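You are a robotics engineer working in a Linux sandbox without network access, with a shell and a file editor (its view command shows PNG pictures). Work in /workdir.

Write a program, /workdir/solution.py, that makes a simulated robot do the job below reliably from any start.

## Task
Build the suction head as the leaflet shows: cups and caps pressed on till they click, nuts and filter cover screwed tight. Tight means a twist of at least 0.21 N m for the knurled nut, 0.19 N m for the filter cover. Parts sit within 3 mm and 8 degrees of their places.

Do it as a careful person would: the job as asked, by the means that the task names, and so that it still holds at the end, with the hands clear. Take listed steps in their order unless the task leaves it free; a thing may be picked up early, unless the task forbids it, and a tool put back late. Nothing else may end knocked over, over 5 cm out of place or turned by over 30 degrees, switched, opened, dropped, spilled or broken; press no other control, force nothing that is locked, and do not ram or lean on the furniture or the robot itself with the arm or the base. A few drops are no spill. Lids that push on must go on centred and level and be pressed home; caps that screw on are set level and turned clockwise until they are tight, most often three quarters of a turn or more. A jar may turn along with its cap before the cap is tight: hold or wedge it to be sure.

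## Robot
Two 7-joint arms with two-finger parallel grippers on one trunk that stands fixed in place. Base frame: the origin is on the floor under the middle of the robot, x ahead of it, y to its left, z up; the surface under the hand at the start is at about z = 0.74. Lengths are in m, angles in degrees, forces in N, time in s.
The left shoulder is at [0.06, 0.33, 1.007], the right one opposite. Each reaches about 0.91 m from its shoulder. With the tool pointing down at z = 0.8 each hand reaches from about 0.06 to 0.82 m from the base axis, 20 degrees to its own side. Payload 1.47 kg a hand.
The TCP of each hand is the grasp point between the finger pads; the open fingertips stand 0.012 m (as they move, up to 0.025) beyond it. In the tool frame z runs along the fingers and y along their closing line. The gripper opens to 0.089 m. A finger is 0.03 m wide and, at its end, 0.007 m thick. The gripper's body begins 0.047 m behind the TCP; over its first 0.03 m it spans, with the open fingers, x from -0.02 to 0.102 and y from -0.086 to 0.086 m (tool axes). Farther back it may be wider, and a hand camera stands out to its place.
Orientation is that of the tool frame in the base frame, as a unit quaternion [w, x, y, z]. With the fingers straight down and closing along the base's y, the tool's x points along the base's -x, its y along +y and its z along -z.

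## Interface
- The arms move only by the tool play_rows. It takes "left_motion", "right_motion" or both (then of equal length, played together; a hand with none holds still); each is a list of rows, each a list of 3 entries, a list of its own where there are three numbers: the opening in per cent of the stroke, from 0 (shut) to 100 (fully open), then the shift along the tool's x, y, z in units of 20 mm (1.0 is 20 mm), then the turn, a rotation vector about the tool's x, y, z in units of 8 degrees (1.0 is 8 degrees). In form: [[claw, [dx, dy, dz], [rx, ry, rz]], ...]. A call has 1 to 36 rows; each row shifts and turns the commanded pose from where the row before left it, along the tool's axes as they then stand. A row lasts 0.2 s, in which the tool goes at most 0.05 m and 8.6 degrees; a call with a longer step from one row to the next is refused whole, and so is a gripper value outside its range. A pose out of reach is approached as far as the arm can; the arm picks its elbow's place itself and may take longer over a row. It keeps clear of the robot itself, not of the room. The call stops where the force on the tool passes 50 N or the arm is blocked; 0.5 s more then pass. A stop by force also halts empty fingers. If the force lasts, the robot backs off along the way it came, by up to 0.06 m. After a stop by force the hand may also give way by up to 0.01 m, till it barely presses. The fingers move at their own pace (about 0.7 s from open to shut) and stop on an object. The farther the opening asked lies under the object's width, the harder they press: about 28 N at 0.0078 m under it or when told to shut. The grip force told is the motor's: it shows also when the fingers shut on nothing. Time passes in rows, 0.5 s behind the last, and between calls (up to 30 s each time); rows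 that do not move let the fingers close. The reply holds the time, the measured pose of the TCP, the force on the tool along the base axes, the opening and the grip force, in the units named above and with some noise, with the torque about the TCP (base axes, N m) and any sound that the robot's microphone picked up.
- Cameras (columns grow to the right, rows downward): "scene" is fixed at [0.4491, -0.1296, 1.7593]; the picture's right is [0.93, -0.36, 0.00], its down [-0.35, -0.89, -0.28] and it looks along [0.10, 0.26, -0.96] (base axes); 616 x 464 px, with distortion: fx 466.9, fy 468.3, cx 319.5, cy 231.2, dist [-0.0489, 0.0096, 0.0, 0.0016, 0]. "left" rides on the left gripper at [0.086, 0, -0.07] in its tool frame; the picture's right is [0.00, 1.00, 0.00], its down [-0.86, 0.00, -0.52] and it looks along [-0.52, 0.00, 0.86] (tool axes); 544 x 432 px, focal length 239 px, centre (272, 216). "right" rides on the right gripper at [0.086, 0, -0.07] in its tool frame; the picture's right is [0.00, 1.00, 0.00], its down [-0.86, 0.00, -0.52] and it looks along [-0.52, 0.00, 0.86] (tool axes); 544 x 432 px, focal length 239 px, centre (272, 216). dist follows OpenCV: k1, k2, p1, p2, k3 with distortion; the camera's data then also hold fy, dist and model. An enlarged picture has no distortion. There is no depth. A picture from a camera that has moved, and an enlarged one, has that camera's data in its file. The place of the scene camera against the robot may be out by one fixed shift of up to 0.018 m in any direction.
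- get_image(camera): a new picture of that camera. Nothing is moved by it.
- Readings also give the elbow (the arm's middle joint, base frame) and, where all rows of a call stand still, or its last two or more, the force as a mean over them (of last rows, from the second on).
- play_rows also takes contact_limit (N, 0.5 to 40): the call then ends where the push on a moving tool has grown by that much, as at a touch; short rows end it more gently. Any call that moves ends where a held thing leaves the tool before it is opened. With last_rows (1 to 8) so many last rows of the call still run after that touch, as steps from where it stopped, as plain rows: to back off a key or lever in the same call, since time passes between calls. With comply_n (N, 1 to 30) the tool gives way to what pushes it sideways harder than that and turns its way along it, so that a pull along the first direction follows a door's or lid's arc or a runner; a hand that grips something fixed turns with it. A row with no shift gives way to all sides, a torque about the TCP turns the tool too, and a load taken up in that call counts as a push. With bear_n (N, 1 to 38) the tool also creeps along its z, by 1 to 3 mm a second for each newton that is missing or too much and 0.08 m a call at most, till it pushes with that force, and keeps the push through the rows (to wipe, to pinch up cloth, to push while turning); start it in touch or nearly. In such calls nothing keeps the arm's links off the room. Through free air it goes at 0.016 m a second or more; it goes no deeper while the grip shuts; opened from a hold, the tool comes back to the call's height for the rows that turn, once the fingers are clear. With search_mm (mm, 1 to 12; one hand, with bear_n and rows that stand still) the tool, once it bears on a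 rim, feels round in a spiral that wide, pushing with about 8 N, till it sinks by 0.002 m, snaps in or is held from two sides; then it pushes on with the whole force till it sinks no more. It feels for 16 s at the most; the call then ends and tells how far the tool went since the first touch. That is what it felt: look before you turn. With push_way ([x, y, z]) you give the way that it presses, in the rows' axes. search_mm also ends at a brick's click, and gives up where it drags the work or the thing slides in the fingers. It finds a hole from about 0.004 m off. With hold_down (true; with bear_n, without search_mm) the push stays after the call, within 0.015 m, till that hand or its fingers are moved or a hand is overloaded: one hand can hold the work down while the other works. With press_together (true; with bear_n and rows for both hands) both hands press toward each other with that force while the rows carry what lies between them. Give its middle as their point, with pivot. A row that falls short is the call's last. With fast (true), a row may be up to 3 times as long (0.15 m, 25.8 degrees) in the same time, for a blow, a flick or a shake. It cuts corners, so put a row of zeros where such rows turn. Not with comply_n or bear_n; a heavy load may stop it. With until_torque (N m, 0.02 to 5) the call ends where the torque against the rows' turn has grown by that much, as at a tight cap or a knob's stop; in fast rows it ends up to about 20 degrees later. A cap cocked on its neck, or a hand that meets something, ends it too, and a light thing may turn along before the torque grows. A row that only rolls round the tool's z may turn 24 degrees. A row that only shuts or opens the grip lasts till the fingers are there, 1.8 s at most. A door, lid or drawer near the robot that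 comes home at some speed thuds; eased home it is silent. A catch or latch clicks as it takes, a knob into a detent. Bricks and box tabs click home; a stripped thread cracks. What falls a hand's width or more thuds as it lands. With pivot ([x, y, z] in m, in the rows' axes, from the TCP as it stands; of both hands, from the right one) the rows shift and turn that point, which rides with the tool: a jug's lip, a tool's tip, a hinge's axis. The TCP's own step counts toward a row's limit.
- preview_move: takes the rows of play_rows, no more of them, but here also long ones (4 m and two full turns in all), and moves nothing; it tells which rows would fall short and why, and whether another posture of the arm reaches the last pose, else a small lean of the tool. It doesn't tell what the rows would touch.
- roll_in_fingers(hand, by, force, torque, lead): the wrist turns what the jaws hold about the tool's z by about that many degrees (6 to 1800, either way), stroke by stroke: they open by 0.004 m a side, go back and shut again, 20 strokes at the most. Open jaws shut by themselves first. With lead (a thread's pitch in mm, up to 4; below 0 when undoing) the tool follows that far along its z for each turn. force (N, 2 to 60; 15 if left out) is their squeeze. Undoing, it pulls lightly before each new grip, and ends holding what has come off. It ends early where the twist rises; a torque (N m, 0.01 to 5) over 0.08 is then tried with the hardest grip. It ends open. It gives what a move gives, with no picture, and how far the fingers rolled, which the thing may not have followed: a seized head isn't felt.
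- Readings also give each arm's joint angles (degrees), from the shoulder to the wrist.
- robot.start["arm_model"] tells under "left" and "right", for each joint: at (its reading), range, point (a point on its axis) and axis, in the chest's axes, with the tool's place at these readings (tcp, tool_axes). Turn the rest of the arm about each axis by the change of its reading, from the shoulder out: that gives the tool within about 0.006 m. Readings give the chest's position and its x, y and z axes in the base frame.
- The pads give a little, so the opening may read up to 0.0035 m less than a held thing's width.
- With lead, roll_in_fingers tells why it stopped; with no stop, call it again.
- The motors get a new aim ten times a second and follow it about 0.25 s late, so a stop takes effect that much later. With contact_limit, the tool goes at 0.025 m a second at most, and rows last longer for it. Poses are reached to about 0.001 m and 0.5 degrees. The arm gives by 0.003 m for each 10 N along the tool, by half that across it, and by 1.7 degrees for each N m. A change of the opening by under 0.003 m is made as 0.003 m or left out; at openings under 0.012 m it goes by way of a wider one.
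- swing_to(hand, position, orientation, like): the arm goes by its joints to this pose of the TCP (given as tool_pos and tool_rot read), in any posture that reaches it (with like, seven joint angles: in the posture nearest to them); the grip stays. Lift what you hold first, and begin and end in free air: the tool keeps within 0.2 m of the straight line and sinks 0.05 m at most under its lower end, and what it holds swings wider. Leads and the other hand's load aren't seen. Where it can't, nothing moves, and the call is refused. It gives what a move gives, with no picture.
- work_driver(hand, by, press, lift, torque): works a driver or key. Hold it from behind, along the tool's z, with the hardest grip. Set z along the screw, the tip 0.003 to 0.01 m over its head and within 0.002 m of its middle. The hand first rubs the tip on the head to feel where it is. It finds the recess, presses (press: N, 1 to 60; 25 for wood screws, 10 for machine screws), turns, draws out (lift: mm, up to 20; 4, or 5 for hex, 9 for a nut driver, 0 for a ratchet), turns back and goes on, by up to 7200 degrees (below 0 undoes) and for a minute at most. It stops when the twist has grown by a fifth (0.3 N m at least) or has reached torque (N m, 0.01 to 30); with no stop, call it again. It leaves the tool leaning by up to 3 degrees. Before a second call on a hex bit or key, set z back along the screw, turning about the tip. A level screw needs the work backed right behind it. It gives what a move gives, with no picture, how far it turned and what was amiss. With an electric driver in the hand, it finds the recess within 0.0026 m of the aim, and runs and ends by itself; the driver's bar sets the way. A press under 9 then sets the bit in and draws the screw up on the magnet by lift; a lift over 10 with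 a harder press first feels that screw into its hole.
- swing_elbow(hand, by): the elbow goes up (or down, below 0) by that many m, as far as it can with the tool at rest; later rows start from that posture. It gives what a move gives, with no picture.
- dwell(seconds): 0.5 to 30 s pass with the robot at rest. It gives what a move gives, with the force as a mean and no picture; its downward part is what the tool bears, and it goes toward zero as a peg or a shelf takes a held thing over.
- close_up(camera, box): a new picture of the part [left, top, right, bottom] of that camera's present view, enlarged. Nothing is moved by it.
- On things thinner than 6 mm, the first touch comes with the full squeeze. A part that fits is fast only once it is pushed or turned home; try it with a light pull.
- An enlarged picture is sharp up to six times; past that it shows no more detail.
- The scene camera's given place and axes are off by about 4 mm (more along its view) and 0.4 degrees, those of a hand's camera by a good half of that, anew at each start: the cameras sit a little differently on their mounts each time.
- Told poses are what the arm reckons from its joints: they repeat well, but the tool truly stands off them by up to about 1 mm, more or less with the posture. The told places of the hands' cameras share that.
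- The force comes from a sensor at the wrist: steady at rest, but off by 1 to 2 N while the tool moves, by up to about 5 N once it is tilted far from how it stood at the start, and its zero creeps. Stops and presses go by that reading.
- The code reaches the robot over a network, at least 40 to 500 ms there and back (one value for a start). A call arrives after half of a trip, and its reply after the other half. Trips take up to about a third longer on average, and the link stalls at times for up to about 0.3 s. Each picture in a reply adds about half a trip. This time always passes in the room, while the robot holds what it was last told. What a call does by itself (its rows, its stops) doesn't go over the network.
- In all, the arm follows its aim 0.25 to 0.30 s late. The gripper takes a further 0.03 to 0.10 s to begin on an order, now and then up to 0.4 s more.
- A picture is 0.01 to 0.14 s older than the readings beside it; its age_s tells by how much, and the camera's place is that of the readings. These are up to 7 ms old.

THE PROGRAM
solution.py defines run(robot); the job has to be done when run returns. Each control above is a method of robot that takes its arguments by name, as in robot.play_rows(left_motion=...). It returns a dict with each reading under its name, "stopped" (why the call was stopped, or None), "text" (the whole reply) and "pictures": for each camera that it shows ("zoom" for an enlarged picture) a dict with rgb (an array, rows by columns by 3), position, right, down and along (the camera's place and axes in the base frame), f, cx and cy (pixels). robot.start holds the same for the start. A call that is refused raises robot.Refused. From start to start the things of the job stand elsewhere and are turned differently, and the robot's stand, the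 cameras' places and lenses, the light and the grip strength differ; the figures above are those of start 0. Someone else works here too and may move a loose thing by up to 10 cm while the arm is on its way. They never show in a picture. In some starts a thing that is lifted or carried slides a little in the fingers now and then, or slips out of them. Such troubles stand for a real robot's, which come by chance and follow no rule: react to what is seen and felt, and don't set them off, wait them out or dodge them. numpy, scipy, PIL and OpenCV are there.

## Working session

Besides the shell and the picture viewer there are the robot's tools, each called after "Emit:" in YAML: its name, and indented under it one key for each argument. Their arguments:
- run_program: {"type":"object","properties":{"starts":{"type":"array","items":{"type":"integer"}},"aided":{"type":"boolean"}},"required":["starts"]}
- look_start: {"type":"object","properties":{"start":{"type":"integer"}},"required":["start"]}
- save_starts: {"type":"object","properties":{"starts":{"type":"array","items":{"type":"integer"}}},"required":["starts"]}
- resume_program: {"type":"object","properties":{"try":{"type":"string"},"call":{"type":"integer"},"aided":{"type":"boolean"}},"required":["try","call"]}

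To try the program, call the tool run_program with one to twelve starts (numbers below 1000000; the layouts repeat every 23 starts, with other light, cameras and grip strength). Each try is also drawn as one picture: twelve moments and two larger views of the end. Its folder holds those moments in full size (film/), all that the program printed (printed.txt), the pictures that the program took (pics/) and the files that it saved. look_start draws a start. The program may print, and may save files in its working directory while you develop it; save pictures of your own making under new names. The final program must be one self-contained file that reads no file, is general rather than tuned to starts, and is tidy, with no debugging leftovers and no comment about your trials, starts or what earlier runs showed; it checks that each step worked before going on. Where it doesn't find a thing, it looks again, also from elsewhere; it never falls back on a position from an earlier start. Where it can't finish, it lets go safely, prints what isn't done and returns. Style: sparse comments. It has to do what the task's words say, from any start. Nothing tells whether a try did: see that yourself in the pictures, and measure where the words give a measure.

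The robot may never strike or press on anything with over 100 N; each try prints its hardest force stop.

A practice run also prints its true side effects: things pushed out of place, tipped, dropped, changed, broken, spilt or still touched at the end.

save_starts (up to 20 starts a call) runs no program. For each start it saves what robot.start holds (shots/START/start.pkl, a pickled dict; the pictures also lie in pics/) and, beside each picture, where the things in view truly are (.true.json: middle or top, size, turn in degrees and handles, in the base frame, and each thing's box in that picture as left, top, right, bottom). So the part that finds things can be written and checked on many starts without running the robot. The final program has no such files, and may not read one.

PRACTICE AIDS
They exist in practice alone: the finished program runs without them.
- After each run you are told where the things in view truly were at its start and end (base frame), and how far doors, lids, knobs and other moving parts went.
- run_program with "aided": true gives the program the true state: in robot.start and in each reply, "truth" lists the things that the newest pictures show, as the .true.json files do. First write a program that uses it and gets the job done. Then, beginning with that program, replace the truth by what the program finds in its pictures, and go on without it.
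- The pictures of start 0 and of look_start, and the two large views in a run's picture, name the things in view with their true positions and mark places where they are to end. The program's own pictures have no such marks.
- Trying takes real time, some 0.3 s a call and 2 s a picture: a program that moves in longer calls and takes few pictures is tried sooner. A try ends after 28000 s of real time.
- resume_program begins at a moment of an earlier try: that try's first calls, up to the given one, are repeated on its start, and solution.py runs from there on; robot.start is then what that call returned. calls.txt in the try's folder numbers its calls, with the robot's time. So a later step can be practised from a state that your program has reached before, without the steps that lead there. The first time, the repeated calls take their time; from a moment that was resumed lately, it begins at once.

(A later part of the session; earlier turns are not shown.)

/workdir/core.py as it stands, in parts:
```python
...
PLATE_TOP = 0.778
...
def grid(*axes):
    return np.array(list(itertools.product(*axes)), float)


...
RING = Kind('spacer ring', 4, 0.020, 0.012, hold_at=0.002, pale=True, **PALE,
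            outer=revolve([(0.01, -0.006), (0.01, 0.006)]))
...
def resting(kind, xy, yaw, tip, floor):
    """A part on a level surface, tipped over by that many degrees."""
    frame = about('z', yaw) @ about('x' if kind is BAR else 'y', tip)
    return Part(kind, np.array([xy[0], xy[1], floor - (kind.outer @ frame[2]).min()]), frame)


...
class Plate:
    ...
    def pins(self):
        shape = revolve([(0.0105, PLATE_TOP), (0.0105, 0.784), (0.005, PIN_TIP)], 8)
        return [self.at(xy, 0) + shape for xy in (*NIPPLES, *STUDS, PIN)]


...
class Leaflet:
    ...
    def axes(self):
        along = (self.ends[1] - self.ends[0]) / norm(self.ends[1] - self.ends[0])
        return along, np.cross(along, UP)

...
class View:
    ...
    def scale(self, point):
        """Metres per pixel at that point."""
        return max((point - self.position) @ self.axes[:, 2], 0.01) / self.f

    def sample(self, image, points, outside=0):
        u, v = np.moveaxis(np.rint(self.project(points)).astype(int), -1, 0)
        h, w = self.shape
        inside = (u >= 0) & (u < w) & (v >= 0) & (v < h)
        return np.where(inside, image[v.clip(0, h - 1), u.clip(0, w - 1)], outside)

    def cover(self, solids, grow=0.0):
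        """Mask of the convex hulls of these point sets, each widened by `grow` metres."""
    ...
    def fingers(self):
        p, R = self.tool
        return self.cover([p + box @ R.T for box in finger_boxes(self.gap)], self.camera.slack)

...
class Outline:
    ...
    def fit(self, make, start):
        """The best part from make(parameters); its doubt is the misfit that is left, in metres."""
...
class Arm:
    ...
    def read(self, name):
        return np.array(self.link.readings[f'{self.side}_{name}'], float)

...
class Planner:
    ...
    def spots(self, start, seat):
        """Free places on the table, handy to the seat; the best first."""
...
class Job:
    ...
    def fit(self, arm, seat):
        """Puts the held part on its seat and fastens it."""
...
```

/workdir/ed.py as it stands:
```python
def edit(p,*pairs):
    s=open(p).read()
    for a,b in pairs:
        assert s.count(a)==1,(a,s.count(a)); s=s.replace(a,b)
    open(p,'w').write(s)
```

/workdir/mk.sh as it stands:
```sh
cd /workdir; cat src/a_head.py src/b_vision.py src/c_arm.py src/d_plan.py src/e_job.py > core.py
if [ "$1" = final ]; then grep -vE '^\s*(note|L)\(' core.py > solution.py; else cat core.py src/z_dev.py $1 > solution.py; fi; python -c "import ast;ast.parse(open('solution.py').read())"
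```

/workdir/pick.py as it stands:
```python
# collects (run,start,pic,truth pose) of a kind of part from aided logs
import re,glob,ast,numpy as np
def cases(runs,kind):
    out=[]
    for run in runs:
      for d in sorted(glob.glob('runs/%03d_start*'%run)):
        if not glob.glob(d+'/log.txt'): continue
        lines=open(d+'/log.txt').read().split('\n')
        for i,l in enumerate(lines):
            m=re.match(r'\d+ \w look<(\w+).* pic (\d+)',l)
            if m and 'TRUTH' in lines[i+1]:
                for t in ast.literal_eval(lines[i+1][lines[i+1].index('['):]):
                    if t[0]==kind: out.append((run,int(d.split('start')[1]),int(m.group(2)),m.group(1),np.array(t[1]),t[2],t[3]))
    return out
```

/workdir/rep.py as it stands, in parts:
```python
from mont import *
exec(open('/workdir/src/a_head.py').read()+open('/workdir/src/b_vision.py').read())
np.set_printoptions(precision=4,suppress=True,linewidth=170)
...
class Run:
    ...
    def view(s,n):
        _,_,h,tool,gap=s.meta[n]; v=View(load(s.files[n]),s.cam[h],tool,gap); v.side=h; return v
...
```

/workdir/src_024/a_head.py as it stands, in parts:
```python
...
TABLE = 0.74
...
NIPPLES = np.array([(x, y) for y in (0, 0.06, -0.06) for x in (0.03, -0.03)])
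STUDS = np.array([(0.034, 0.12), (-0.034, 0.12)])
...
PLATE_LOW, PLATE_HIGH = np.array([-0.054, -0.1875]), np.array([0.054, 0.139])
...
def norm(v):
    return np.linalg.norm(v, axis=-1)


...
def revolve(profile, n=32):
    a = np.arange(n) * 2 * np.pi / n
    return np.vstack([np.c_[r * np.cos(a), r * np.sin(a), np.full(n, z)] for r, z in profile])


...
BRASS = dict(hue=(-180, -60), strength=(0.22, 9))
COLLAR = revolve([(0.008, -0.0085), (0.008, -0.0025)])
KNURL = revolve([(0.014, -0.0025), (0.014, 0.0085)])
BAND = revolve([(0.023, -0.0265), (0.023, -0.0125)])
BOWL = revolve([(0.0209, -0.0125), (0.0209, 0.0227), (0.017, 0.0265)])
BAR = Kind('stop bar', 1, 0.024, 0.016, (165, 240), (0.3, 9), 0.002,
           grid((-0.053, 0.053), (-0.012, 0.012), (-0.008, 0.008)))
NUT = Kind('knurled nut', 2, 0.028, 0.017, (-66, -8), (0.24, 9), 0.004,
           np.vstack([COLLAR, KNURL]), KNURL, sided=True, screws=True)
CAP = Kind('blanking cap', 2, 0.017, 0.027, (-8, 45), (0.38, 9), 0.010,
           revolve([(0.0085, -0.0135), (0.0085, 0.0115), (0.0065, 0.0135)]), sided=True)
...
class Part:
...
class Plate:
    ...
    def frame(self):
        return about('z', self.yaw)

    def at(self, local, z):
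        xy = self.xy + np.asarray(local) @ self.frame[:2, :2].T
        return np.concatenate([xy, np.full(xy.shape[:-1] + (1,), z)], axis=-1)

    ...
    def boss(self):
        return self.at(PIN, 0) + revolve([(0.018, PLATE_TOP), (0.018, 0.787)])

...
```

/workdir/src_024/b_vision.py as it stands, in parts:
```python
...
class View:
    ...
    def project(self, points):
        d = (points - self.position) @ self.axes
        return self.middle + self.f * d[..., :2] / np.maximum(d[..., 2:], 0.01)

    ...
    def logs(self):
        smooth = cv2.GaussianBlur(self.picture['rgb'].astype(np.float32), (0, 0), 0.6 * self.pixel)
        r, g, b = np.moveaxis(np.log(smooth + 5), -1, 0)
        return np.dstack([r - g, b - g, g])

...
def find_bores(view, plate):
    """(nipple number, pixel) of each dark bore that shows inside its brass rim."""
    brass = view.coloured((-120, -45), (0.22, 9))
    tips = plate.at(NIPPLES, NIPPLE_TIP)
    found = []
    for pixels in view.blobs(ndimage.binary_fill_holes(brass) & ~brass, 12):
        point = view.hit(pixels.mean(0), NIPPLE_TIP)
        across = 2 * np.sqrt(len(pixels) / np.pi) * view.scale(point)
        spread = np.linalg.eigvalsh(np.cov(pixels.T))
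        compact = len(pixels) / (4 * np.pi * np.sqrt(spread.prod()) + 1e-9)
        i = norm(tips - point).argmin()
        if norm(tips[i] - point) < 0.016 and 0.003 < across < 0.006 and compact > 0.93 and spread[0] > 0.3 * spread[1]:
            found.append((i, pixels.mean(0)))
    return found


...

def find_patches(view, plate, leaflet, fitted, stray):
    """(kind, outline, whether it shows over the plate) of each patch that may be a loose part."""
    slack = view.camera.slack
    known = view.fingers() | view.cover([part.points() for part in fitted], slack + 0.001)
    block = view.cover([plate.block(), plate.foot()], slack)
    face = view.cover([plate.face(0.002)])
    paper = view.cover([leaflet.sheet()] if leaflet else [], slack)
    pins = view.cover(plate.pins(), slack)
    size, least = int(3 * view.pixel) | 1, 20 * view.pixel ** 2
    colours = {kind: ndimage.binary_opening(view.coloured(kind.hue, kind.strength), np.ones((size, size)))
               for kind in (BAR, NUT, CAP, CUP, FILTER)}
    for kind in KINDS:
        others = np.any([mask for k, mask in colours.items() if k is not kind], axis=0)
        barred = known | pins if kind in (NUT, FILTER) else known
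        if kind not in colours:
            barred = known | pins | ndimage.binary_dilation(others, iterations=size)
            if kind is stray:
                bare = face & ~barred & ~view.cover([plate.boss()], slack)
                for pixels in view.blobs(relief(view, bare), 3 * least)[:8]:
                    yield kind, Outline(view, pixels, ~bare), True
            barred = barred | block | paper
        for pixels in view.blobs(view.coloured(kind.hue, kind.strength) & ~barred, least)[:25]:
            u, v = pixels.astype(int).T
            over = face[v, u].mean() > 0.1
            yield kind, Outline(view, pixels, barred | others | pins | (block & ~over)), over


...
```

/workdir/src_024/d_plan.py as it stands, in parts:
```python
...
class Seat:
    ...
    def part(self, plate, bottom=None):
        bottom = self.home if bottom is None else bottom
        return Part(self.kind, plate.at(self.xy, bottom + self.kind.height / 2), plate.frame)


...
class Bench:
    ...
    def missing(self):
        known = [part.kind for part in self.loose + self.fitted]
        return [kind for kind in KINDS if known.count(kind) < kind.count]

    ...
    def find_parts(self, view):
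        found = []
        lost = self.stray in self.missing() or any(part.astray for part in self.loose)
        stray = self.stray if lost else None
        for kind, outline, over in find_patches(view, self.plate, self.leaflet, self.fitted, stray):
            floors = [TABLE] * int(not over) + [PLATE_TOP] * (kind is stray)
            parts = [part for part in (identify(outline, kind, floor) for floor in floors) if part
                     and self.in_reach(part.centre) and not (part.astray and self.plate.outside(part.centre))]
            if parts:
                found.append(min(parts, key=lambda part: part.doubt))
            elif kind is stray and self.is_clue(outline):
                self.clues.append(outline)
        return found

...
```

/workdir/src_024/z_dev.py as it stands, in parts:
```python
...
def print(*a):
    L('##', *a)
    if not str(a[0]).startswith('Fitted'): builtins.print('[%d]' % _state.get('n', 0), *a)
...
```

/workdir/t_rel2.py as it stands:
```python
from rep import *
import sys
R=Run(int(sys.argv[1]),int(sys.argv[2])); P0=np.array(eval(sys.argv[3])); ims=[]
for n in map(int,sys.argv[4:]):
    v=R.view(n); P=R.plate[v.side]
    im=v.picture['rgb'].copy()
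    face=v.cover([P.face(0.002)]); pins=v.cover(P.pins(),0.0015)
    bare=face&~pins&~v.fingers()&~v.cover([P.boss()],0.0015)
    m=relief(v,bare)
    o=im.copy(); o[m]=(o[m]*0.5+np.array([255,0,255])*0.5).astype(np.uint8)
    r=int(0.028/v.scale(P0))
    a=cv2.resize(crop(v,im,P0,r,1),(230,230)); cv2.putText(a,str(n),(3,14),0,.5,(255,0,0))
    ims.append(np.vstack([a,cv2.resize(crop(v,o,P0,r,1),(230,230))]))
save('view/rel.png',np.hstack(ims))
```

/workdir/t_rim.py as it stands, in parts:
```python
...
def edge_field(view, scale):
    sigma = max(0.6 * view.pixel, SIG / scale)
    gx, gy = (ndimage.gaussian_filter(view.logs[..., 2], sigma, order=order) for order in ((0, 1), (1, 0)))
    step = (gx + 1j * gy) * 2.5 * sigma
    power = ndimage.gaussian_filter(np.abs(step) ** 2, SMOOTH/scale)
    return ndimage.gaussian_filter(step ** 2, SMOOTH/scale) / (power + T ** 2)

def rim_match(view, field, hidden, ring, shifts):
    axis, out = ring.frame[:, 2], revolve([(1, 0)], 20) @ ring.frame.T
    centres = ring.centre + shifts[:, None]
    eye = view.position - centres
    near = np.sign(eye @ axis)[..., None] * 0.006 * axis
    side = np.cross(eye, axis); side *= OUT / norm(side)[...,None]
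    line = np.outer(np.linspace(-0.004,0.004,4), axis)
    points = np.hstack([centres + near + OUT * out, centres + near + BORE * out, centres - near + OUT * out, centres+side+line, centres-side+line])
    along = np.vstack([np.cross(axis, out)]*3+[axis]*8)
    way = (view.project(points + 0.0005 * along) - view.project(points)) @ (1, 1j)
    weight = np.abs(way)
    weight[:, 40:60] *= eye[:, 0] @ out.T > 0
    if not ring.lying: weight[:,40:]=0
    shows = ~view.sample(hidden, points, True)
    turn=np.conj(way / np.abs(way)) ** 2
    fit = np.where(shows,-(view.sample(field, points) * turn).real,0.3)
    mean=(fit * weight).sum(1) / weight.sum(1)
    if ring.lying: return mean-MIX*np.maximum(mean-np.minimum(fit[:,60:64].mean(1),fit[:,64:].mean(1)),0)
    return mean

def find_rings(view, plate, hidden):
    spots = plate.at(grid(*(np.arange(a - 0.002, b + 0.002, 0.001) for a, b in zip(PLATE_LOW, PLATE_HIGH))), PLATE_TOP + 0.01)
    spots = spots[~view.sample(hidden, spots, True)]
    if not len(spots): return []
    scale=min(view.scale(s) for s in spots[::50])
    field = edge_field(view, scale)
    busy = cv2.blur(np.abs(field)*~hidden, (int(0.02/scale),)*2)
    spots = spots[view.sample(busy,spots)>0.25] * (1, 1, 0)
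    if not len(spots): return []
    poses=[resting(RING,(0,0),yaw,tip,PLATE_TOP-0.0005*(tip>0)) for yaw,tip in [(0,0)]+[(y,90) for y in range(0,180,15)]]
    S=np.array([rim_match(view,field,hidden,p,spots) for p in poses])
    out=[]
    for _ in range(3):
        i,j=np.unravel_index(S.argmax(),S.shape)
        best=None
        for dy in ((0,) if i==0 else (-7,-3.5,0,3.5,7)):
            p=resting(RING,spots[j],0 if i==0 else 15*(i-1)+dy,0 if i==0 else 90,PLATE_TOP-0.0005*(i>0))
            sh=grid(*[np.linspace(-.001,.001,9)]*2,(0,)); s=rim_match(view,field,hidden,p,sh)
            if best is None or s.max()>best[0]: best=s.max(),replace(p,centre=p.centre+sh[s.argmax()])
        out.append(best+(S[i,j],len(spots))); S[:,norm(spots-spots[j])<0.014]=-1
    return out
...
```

```bash
cd /workdir && python - <<'EOF'
import re
s=open('t_rim.py').read()
s=s.replace("    if ring.lying: return mean-MIX*np.maximum(mean-np.minimum(fit[:,60:64].mean(1),fit[:,64:].mean(1)),0)\n    return mean",
"    global LAST; LAST=fit,weight,shows\n    return mean-MIX*np.abs((fit*weight*turn).sum(1))/weight.sum(1)")
open('t_rim.py','w').write(s)
EOF
cat > t_rim2.py <<'EOF'
import t_rim
from t_rim import *
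R=Run(24,103); ims=[]
for n in (48,51,53,57):
    v=R.view(n); im=v.picture['rgb'].copy(); P=np.array([0.589,0.193,0.787])
    f=edge_field(v,v.scale(P)); hid=v.fingers()|v.cover(R.plate[v.side].pins(),0.0015)
    best=None
    for yaw in range(0,180,3):
        p=resting(RING,P,yaw,90,PLATE_TOP); sh=grid(*[np.linspace(-.003,.003,25)]*2,(0,-0.0005,-.001)); s=rim_match(v,f,hid,p,sh)
        if best is None or s.max()>best[0]: best=s.max(),yaw,replace(p,centre=p.centre+sh[s.argmax()])
    p=best[2]; print(n,best[:2],p.centre); rim_match(v,f,hid,p,np.zeros((1,3))); fit,w,sh=t_rim.LAST
    for a,b in((0,20),(20,40),(40,60),(60,68)): print('   ',' '.join('%4.1f'%x if k>0 and s else '   .' for x,k,s in zip(fit[0,a:b],w[0,a:b],sh[0,a:b])))
EOF
python t_rim2.py MIX=0;  (python t_rim.py MIX=0.5 > m0.txt & python t_rim.py MIX=0.5 T=0.03 > m1.txt; wait); cat m0.txt m1.txt
```

```text
48 (np.float64(0.5397203456094053), 132) [0.5882 0.1923 0.7875]
     0.8  0.8  0.5  0.6    .    .    .    .    .    .    .    .  0.9  0.9  0.2 -0.2  0.8  0.6  0.2  0.5
     0.9  0.9  0.9  0.7    .    .    .    .    .    .    .  0.9  0.9  0.8  0.1 -0.1  0.2  0.5  0.6  0.8
       .    .    .    .    .    .    .    .    .    .  1.0  1.0  0.9  0.9  0.5 -0.2  0.1    .    .    .
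       .    .    .    .  0.8  0.7  0.8  0.7
51 (np.float64(0.6120123828086365), 126) [0.5892 0.1933 0.788 ]
     0.6  0.6  0.8  0.5    .    .    .    .    .    .    .  0.9  1.0  0.9  0.6  0.1  0.9  0.2  0.4  0.7
     0.9  0.9  0.9  0.7  0.5    .    .    .    .    .  1.0  0.9  0.8  0.7  0.2 -0.0  0.4  0.5  0.9  0.8
       .    .    .    .    .    .    .    .  0.9  0.9  1.0  0.9  0.9  0.9  0.8 -0.1  0.1    .    .    .
       .    .    .    .  0.9  0.9  0.9  0.6
53 (np.float64(0.6864697875121786), 132) [0.5882 0.1928 0.787 ]
     0.9  0.9  0.9  0.7  0.5    .    .    .    .  0.9  0.9  0.9  0.9  0.6 -0.0 -0.0  0.6  0.8  0.9  0.9
     0.9  0.9  0.9  0.3  0.7  0.2 -0.2  0.7  0.8  0.8  0.8  0.8  0.7  0.6  0.3 -0.0  0.7  0.7  0.7  0.9
       .    .    .    .    .    .    .    .  0.9  1.0  1.0  1.0  0.9  0.9  0.8  0.7    .    .    .    .
       .    .    .    .  0.6  0.8  0.7  0.8
57 (np.float64(0.6061816460984836), 129) [0.5887 0.193  0.788 ]
     1.0  1.0  1.0    .    .    .    .    .    .  1.0  1.0  1.0  1.0  0.9  0.7  0.8  1.0  1.0  0.9  1.0
     0.9  0.9  1.0  0.7  0.7  0.7  0.2 -0.3  0.1  0.6  0.6 -0.1  0.6  0.5 -0.2 -0.1  0.7 -0.1  0.8  0.8
       .    .    .    .    .    .  0.6  0.7  0.8  0.4  0.2  0.2 -0.0  0.3  0.7  0.7    .    .    .    .
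     0.9  0.8    .    .  0.9  0.8  0.9  0.5
{'BORE': 0.0056, 'OUT': 0.0094, 'T': 0.06, 'SIG': 0.0003, 'MIX': 0.5, 'SMOOTH': 0.0003, 'V': 0}
good up 52 0.46(100:102|0.8) 0.48(100:91|0.7) 0.53(6:100|0.3) 0.54(6:94|0.3) 0.56(6:106|0.6) 0.56(6:86|0.3) 0.59(8:137|0.7) 0.59(100:71|0.8) err 0.62
good lying 6 0.41(103:54|0.9) 0.41(103:49|1.0) 0.42(103:48|0.3) 0.47(103:51|0.3) 0.50(103:53|0.2) 0.52(103:57|0.4) err 1.12
false up 20 0.51(6:95|1.1) 0.48(6:132|1.1) 0.45(6:109|1.1) 0.36(6:132|1.2) 0.36(6:101|0.9) 0.35(6:87|0.9) 0.35(6:95|1.2) 0.35(6:109|1.2) 
false lying 69 0.45(6:81|0.7) 0.44(100:91|1.3) 0.44(100:89|1.1) 0.43(100:93|1.2) 0.40(100:71|0.8) 0.40(100:93|0.8) 0.39(8:137|1.0) 0.38(6:101|1.1) 
{'BORE': 0.0056, 'OUT': 0.0094, 'T': 0.03, 'SIG': 0.0003, 'MIX': 0.5, 'SMOOTH': 0.0003, 'V': 0}
good up 51 0.54(100:91|0.7) 0.55(6:100|0.3) 0.56(6:106|0.6) 0.57(6:94|0.3) 0.57(6:86|0.3) 0.66(6:132|0.9) 0.66(100:89|0.9) 0.67(6:95|0.9) err 0.67
good lying 5 0.44(103:54|0.9) 0.44(103:48|0.3) 0.51(103:51|0.3) 0.55(103:53|0.2) 0.56(103:57|0.4) err 0.81
false up 38 0.56(100:102|0.8) 0.54(6:95|1.1) 0.52(6:101|1.0) 0.51(6:122|1.1) 0.51(100:86|0.2) 0.51(6:132|1.1) 0.50(6:87|1.1) 0.49(6:101|0.9) 
false lying 56 0.47(6:81|0.7) 0.45(100:89|1.1) 0.45(103:49|1.0) 0.44(100:91|1.3) 0.44(100:93|1.2) 0.42(100:71|0.8) 0.41(8:137|1.0) 0.41(100:93|0.8) 
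```

```bash
cd /workdir && python - <<'EOF'
s=open('t_rim.py').read()
a=s.index("    fit = np.where(shows"); b=s.index("def find_rings")
s=s[:a]+'''    fit = -(view.sample(field, points) * turn).real * weight * shows
    return (fit.sum(1) - MIX * np.abs((fit * turn).sum(1))) / (weight * np.where(shows, 1, HID)).sum(1)

'''+s[b:]
s=s.replace("V=0)","V=0,HID=0.3,SC=0.0009)").replace("    spots = spots[~view.sample(hidden, spots, True)]\n","    spots = spots[~view.sample(hidden, spots, True) & ((spots - view.position) @ view.axes[:, 2] < SC * view.f)]\n")
open('t_rim.py','w').write(s)
EOF
(python t_rim.py MIX=0.4 > m0.txt & python t_rim.py MIX=0.4 SMOOTH=0.0002 SIG=0.0002 T=0.04 > m1.txt; wait); cat m0.txt m1.txt;  (python t_rim.py MIX=0.3 BORE=0.0059 > m0.txt & python t_rim.py MIX=0.3 OUT=0.0091 > m1.txt; wait); cat m0.txt m1.txt
```

```text
{'BORE': 0.0056, 'OUT': 0.0094, 'T': 0.06, 'SIG': 0.0003, 'MIX': 0.4, 'SMOOTH': 0.0003, 'V': 0, 'HID': 0.3, 'SC': 0.0009}
good up 41 0.46(100:102|0.8) 0.50(100:91|0.7) 0.60(8:137|0.7) 0.60(102:56|0.9) 0.61(6:100|0.3) 0.61(100:71|0.8) 0.62(100:71|0.9) 0.63(100:89|0.9) err 0.59
good lying 5 0.43(103:54|0.9) 0.44(103:48|0.3) 0.51(103:51|0.3) 0.54(103:53|0.2) 0.54(103:57|0.4) err 0.98
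false up 19 0.48(100:75|0.9) 0.45(103:54|0.9) 0.35(103:53|0.3) 0.33(6:101|0.9) 0.31(100:76|0.4) 0.30(6:83|0.7) 0.27(102:58|0.3) 0.26(6:109|0.9) 
false lying 70 0.51(6:81|0.7) 0.46(100:93|0.8) 0.46(100:71|0.8) 0.44(100:91|0.8) 0.44(100:81|0.4) 0.44(6:106|0.4) 0.43(100:89|0.7) 0.43(100:81|0.4) 
{'BORE': 0.0056, 'OUT': 0.0094, 'T': 0.04, 'SIG': 0.0002, 'MIX': 0.4, 'SMOOTH': 0.0002, 'V': 0, 'HID': 0.3, 'SC': 0.0009}
good up 40 0.52(100:91|0.7) 0.63(6:100|0.3) 0.64(100:71|0.9) 0.65(8:137|0.7) 0.66(100:71|0.8) 0.66(6:86|0.3) 0.66(102:56|0.9) 0.67(6:94|0.3) err 0.60
good lying 5 0.47(103:48|0.3) 0.47(103:54|0.9) 0.53(103:51|0.3) 0.56(103:57|0.4) 0.57(103:53|0.2) err 0.91
false up 16 0.49(100:102|0.8) 0.48(100:75|0.9) 0.47(103:54|0.9) 0.46(6:101|0.9) 0.36(100:76|0.4) 0.35(103:53|0.2) 0.35(100:86|0.2) 0.33(6:83|0.7) 
false lying 74 0.52(6:81|0.7) 0.48(100:93|0.8) 0.47(100:71|0.8) 0.46(100:91|0.8) 0.45(6:106|0.4) 0.45(100:89|0.7) 0.44(100:81|0.4) 0.44(6:81|0.7) 
{'BORE': 0.0059, 'OUT': 0.0094, 'T': 0.06, 'SIG': 0.0003, 'MIX': 0.3, 'SMOOTH': 0.0003, 'V': 0, 'HID': 0.3, 'SC': 0.0009}
good up 40 0.54(100:91|0.7) 0.63(8:137|0.7) 0.63(6:100|0.3) 0.64(102:56|0.9) 0.65(6:86|0.3) 0.66(6:94|0.3) 0.66(100:71|0.8) 0.67(100:89|0.9) err 0.60
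good lying 5 0.48(103:48|0.3) 0.52(103:54|0.9) 0.55(103:51|0.3) 0.57(103:57|0.4) 0.60(103:53|0.2) err 0.72
false up 17 0.51(103:54|0.9) 0.50(100:75|0.9) 0.50(100:102|0.8) 0.39(103:53|0.3) 0.35(6:101|0.9) 0.29(6:83|0.7) 0.26(6:109|0.9) 0.25(6:109|0.9) 
false lying 73 0.56(6:81|0.7) 0.52(100:93|0.8) 0.51(100:71|0.8) 0.51(6:106|0.4) 0.51(100:91|0.8) 0.50(100:89|0.7) 0.50(100:81|0.4) 0.50(100:93|0.8) 
{'BORE': 0.0056, 'OUT': 0.0091, 'T': 0.06, 'SIG': 0.0003, 'MIX': 0.3, 'SMOOTH': 0.0003, 'V': 0, 'HID': 0.3, 'SC': 0.0009}
good up 40 0.53(100:91|0.7) 0.58(102:56|0.9) 0.60(8:137|0.7) 0.60(100:71|0.8) 0.63(6:100|0.3) 0.64(100:89|0.9) 0.66(6:94|0.3) 0.66(6:86|0.3) err 0.65
good lying 5 0.48(103:54|0.9) 0.49(103:48|0.3) 0.55(103:51|0.3) 0.55(103:57|0.4) 0.59(103:53|0.2) err 0.78
false up 16 0.51(100:102|0.8) 0.49(103:54|0.9) 0.48(100:75|0.9) 0.35(103:53|0.3) 0.34(6:101|0.9) 0.32(6:83|0.7) 0.27(6:109|0.9) 0.25(102:55|0.3) 
false lying 74 0.57(6:81|0.7) 0.52(100:93|0.7) 0.51(100:71|0.8) 0.51(6:106|0.4) 0.51(100:91|0.8) 0.51(100:81|0.4) 0.50(100:89|0.7) 0.50(100:81|0.4) 
```

```bash
cd /workdir && python - <<'EOF'
s=open('t_rim.py').read()
a=s.index("    return (fit.sum(1) - MIX"); b=s.index("def find_rings")
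s=s[:a]+'''    total = weight * np.where(shows, 1, HID)
    cuts = [0, 20, 40, 60] if ring.lying else [0, 20]
    groups = np.add.reduceat(fit, cuts, 1) / np.add.reduceat(total, cuts, 1)
    return (1 - MIX) * groups.mean(1) + MIX * groups.min(1)

'''+s[b:]
open('t_rim.py','w').write(s)
EOF
(python t_rim.py MIX=0.4 BORE=0.0058 OUT=0.0093 > m0.txt & python t_rim.py MIX=0.4 BORE=0.0058 OUT=0.0093 SMOOTH=0.0002 SIG=0.0002 T=0.04 > m1.txt; wait); cat m0.txt m1.txt;  (python t_rim.py MIX=0.2 BORE=0.0058 OUT=0.0093 T=0.04 > m0.txt & python t_rim.py MIX=0.6 BORE=0.0058 OUT=0.0093 T=0.04 > m1.txt; wait); cat m0.txt m1.txt
```

```text
{'BORE': 0.0058, 'OUT': 0.0093, 'T': 0.06, 'SIG': 0.0003, 'MIX': 0.4, 'SMOOTH': 0.0003, 'V': 0, 'HID': 0.3, 'SC': 0.0009}
good up 39 0.57(102:56|0.9) 0.61(8:137|0.7) 0.63(100:91|0.7) 0.65(6:86|0.3) 0.66(100:71|0.8) 0.66(6:100|0.3) 0.66(6:109|0.9) 0.66(100:89|0.9) err 0.60
good lying 5 0.53(103:57|0.4) 0.56(103:48|0.3) 0.56(103:54|0.9) 0.63(103:51|0.3) 0.67(103:53|0.2) err 1.16
false up 37 0.60(100:71|0.9) 0.55(100:102|0.8) 0.52(100:75|0.9) 0.46(103:54|0.9) 0.45(103:53|0.3) 0.35(100:76|0.4) 0.33(6:101|0.9) 0.33(6:83|0.7) 
false lying 54 0.43(6:81|0.7) 0.37(6:81|0.7) 0.37(100:81|0.4) 0.36(100:71|0.8) 0.36(100:81|0.4) 0.36(6:81|0.7) 0.35(100:90|0.4) 0.34(100:88|0.2) 
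{'BORE': 0.0058, 'OUT': 0.0093, 'T': 0.04, 'SIG': 0.0002, 'MIX': 0.4, 'SMOOTH': 0.0002, 'V': 0, 'HID': 0.3, 'SC': 0.0009}
good up 40 0.66(102:56|0.9) 0.67(6:86|0.3) 0.69(6:100|0.3) 0.69(100:81|0.4) 0.70(6:94|0.3) 0.71(8:137|0.7) 0.71(100:91|0.7) 0.71(6:109|0.9) err 0.60
good lying 5 0.58(103:57|0.4) 0.60(103:48|0.3) 0.64(103:54|0.9) 0.68(103:51|0.3) 0.72(103:53|0.2) err 0.81
false up 35 0.56(100:102|0.8) 0.54(100:75|0.9) 0.50(103:54|0.9) 0.47(103:53|0.3) 0.46(6:101|0.9) 0.38(100:76|0.4) 0.35(100:86|0.2) 0.34(6:109|0.9) 
false lying 55 0.41(6:81|0.7) 0.41(100:93|0.7) 0.39(6:81|0.7) 0.39(100:71|0.8) 0.38(100:81|0.4) 0.37(6:81|0.7) 0.37(100:81|0.4) 0.37(6:107|0.4) 
{'BORE': 0.0058, 'OUT': 0.0093, 'T': 0.04, 'SIG': 0.0003, 'MIX': 0.2, 'SMOOTH': 0.0003, 'V': 0, 'HID': 0.3, 'SC': 0.0009}
good up 40 0.68(102:56|0.9) 0.69(6:86|0.3) 0.70(100:91|0.7) 0.71(6:100|0.3) 0.71(8:137|0.7) 0.73(6:94|0.3) 0.73(100:89|0.9) 0.74(100:71|0.8) err 0.60
good lying 5 0.60(103:48|0.3) 0.62(103:57|0.4) 0.63(103:54|0.9) 0.69(103:51|0.3) 0.75(103:53|0.2) err 1.02
false up 19 0.61(100:102|0.8) 0.56(100:75|0.9) 0.52(100:86|0.2) 0.52(103:54|0.9) 0.47(6:101|0.9) 0.47(103:53|0.3) 0.35(6:109|0.9) 0.35(6:101|0.9) 
false lying 71 0.53(6:81|0.7) 0.50(100:81|0.4) 0.48(100:71|0.8) 0.47(100:81|0.4) 0.47(100:88|0.2) 0.47(6:81|0.7) 0.46(6:107|0.4) 0.46(100:90|0.4) 
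{'BORE': 0.0058, 'OUT': 0.0093, 'T': 0.04, 'SIG': 0.0003, 'MIX': 0.6, 'SMOOTH': 0.0003, 'V': 0, 'HID': 0.3, 'SC': 0.0009}
good up 39 0.64(102:56|0.9) 0.65(6:86|0.3) 0.67(6:100|0.3) 0.67(8:137|0.7) 0.69(6:109|0.9) 0.69(100:91|0.7) 0.70(100:81|0.4) 0.71(6:94|0.3) err 0.58
good lying 5 0.53(103:57|0.4) 0.57(103:48|0.3) 0.62(103:54|0.9) 0.66(103:51|0.3) 0.70(103:53|0.2) err 0.76
false up 51 0.65(100:71|0.9) 0.60(100:102|0.8) 0.55(100:75|0.9) 0.52(100:86|0.2) 0.46(103:54|0.9) 0.46(103:53|0.3) 0.46(6:101|0.9) 0.40(100:76|0.4) 
false lying 40 0.36(100:93|0.7) 0.35(6:81|0.7) 0.34(102:68|0.4) 0.30(100:71|0.8) 0.30(100:81|0.4) 0.29(6:81|0.7) 0.29(100:90|0.4) 0.29(100:75|0.9) 
```

```bash
cd /workdir && python - <<'EOF'
from ed import edit
edit('src/b_vision.py',
('''def find_patches(view, plate, leaflet, fitted, stray):''','''def rim_match(view, edges, hidden, ring, shifts):
    """How well the edges follow a ring's rims and sides, for each shift of it; 1 at best."""
    axis, out = ring.frame[:, 2], revolve([(1, 0)], 20) @ ring.frame.T
    centres = ring.centre + shifts[:, None]
    eye = view.position - centres
    end = np.sign(eye @ axis)[..., None] * axis * RING.height / 2
    side, line = np.cross(eye, axis), np.outer(np.linspace(-0.004, 0.004, 4), axis)
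    side *= RING_RIM / (norm(side)[..., None] + 1e-9)
    points = centres + np.hstack([end + RING_RIM * out, end + RING_BORE * out, RING_RIM * out - end, line + side, line - side])
    along = np.vstack([np.cross(axis, out)] * 3 + [axis] * 8)
    way = (view.project(points + 0.0005 * along) - view.project(points)) @ (1, 1j)
    length, shows = np.abs(way), ~view.sample(hidden, points, True)
    length[:, 40:60] *= eye[:, 0] @ out.T > 0
    fit = -(view.sample(edges, points) * np.exp(-2j * np.angle(way))).real
    got, due = (np.add.reduceat(length * each, [0, 20, 40, 60], 1)[:, :4 if ring.lying else 2]
                for each in (fit * shows, np.where(shows, 1, 0.3)))
    return 0.6 * (got / due).mean(1) + 0.4 * (got / due).min(1)


def find_rings(view, plate, fitted):
    """Rings that have fallen onto the plate, which is as pale as they are."""
    def ring(xy, yaw):
        return resting(RING, xy, yaw or 0, 0 if yaw is None else 90, PLATE_TOP)

    hidden = view.fingers() | view.cover([part.points() for part in fitted] + plate.pins() + [plate.boss()], 0.002)
    spots = plate.at(grid(*map(np.arange, PLATE_LOW - 0.002, PLATE_HIGH + 0.002, (0.001, 0.001))), PLATE_TOP + 0.01)
    scales = (spots - view.position) @ view.axes[:, 2] / view.f
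    usable = ~view.sample(hidden, spots, True) & (scales > 0) & (scales < 0.0009)
    if not usable.any():
        return []
    scale = scales[usable].min()
    blur = max(0.6 * view.pixel, 0.00028 / scale)
    step = 2.5 * blur * sum(unit * ndimage.gaussian_filter(view.logs[..., 2], blur, order)
                            for unit, order in ((1, (0, 1)), (1j, (1, 0))))
    edges = step ** 2 / (np.abs(step) ** 2 + 0.04 ** 2)
    busy = ndimage.uniform_filter(np.abs(edges) * ~hidden, int(0.02 / scale))
    spots = spots[usable & (view.sample(busy, spots) > 0.25)] * (1, 1, 0)
    yaws = [None, *range(0, 180, 15)]
    scores = np.array([rim_match(view, edges, hidden, ring((0, 0), yaw), spots) for yaw in yaws])
    found, fine = [], grid(*[np.linspace(-0.001, 0.001, 9)] * 2, (0,))
    while scores.max(initial=0) > 0.45:
        i, j = np.unravel_index(scores.argmax(), scores.shape)
        turns = yaws[i] + np.linspace(-7, 7, 5) if i else [None]
        match = np.array([rim_match(view, edges, hidden, ring(spots[j], yaw), fine) for yaw in turns])
        turn, shift = np.unravel_index(match.argmax(), match.shape)
        if match.max() > (0.53 if i else 0.62):
            found.append(ring(spots[j] + fine[shift], turns[turn]))
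            found[-1].doubt = view.scale(found[-1].centre) / match.max()
        scores[:, norm(spots - spots[j]) < 0.014] = 0
    return found


def find_patches(view, plate, leaflet, fitted, stray):'''))
edit('src/a_head.py',('''BOWL = revolve(''','''RING_RIM, RING_BORE = 0.0093, 0.0058
BOWL = revolve('''))
s=open('src/a_head.py').read()
s=s.replace("RING_RIM, RING_BORE = 0.0093, 0.0058\n","").replace("COLLAR = revolve(","RING_RIM, RING_BORE = 0.0093, 0.0058\nCOLLAR = revolve(",1)
open('src/a_head.py','w').write(s)
edit('src/d_plan.py',
('''        found = []
        lost = self.stray in self.missing() or any(part.astray for part in self.loose)
        stray = self.stray if lost else None
        for kind, outline, over in find_patches(view, self.plate, self.leaflet, self.fitted, stray):
            floors = [TABLE] * int(not over) + [PLATE_TOP] * (kind is stray)
''','''        found = find_rings(view, self.plate, self.fitted) if self.stray is RING else []
        for kind, outline, over in find_patches(view, self.plate, self.leaflet, self.fitted + found, self.stray):
            floors = [TABLE] * int(not over) + [PLATE_TOP] * (kind is self.stray is not RING)
'''),
('''            elif kind is stray and self.is_clue''','''            elif kind is self.stray and self.is_clue'''))
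EOF
cat > t_rim3.py <<'EOF'
from rep import *
from pick import cases
import collections,time
by=collections.defaultdict(list); RR={}; cnt=collections.Counter(); errs=[]; T=[]; per=collections.Counter()
import sys
for run,st,n,who,P,yaw,tilt in cases(map(int,sys.argv[1:]),'ring'):
    if P[2]>0.775 and P[2]<0.8: by[run,st,n].append((P,yaw,tilt,tilt<5 and abs(P[2]-0.789)<0.0015,who))
for (run,st,n),L in by.items():
    if L[0][4] in('has_slid','is_on'): continue
    R=RR.get((run,st)) or Run(run,st); RR[run,st]=R
    loose=[x for x in L if not x[3]]
    key=(run,st,len(L),len(loose)); per[key]+=1
    if per[key]>(25 if loose else 4): continue
    v=R.view(n); pl=R.plate[v.side]
    fitted=[resting(RING,x[0],0,0,0.783) for x in L if x[3]]+[Part(k,pl.at(xy,z),pl.frame) for k,xy,z in [(BAR,STUDS.mean(0),.786),(NUT,STUDS[0],.802),(NUT,STUDS[1],.802),(CAP,NIPPLES[0],.797),(CAP,NIPPLES[1],.797)]]
    t=time.time(); res=find_rings(v,pl,fitted); T.append(time.time()-t)
    hidden=v.fingers()|v.cover([p.points() for p in fitted]+pl.pins(),0.002)
    for x in loose:
        ok=[p for p in res if norm(p.centre-x[0])<0.003 and p.lying==(45<x[2]<135)]
        vis=1-v.sample(hidden,resting(RING,x[0],0,0,PLATE_TOP).points(),True).mean()
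        if ok: errs.append(norm((ok[0].centre-x[0])[:2])); res.remove(ok[0]); cnt['ok',ok[0].lying]+=1
        elif vis>0.55 and v.scale(x[0])<0.00085: print('miss',run,st,n,x[0],x[2],'vis %.2f sc %.2f'%(vis,1e3*v.scale(x[0]))); cnt['miss']+=1
    for p in res: print('false',run,st,n,p.centre,p.lying,'%.2f'%(v.scale(p.centre)/p.doubt),'%.2f'%(1e3*v.scale(p.centre))); cnt['false']+=1
print(cnt,len(T),'err',np.percentile(errs,(50,95)),'t',np.mean(T),max(T))
EOF
python t_rim3.py 21 24
```

```text
false 21 2 65 [ 0.545  -0.0211  0.784 ] False 0.66 0.54
miss 24 100 102 [0.636 0.034 0.784] 0 vis 0.83 sc 0.79
Counter({('ok', np.False_): 44, ('ok', np.True_): 2, 'false': 1, 'miss': 1}) 127 err [0.0006 0.0013] t 0.3754675369563065 2.9222378730773926
```

```bash
cd /workdir && grep -A1 "pic 65$" runs/021_start2/log.txt | cut -c1-300; python t_rel2.py 21 2 "(0.545,-0.021,0.784)" 64 65 66 67
```

```text
442 l look<approach<fill<build pic 65
  TRUTH pic [('ring', [0.63, 0.185, 0.789], 135.0, 0), ('ring', [0.57, 0.185, 0.789], -177.0, 0), ('ring', [0.824, 0.179, 0.746], 75.0, 0), ('ring', [0.49, 0.114, 0.749], 180.0, 90)]
```

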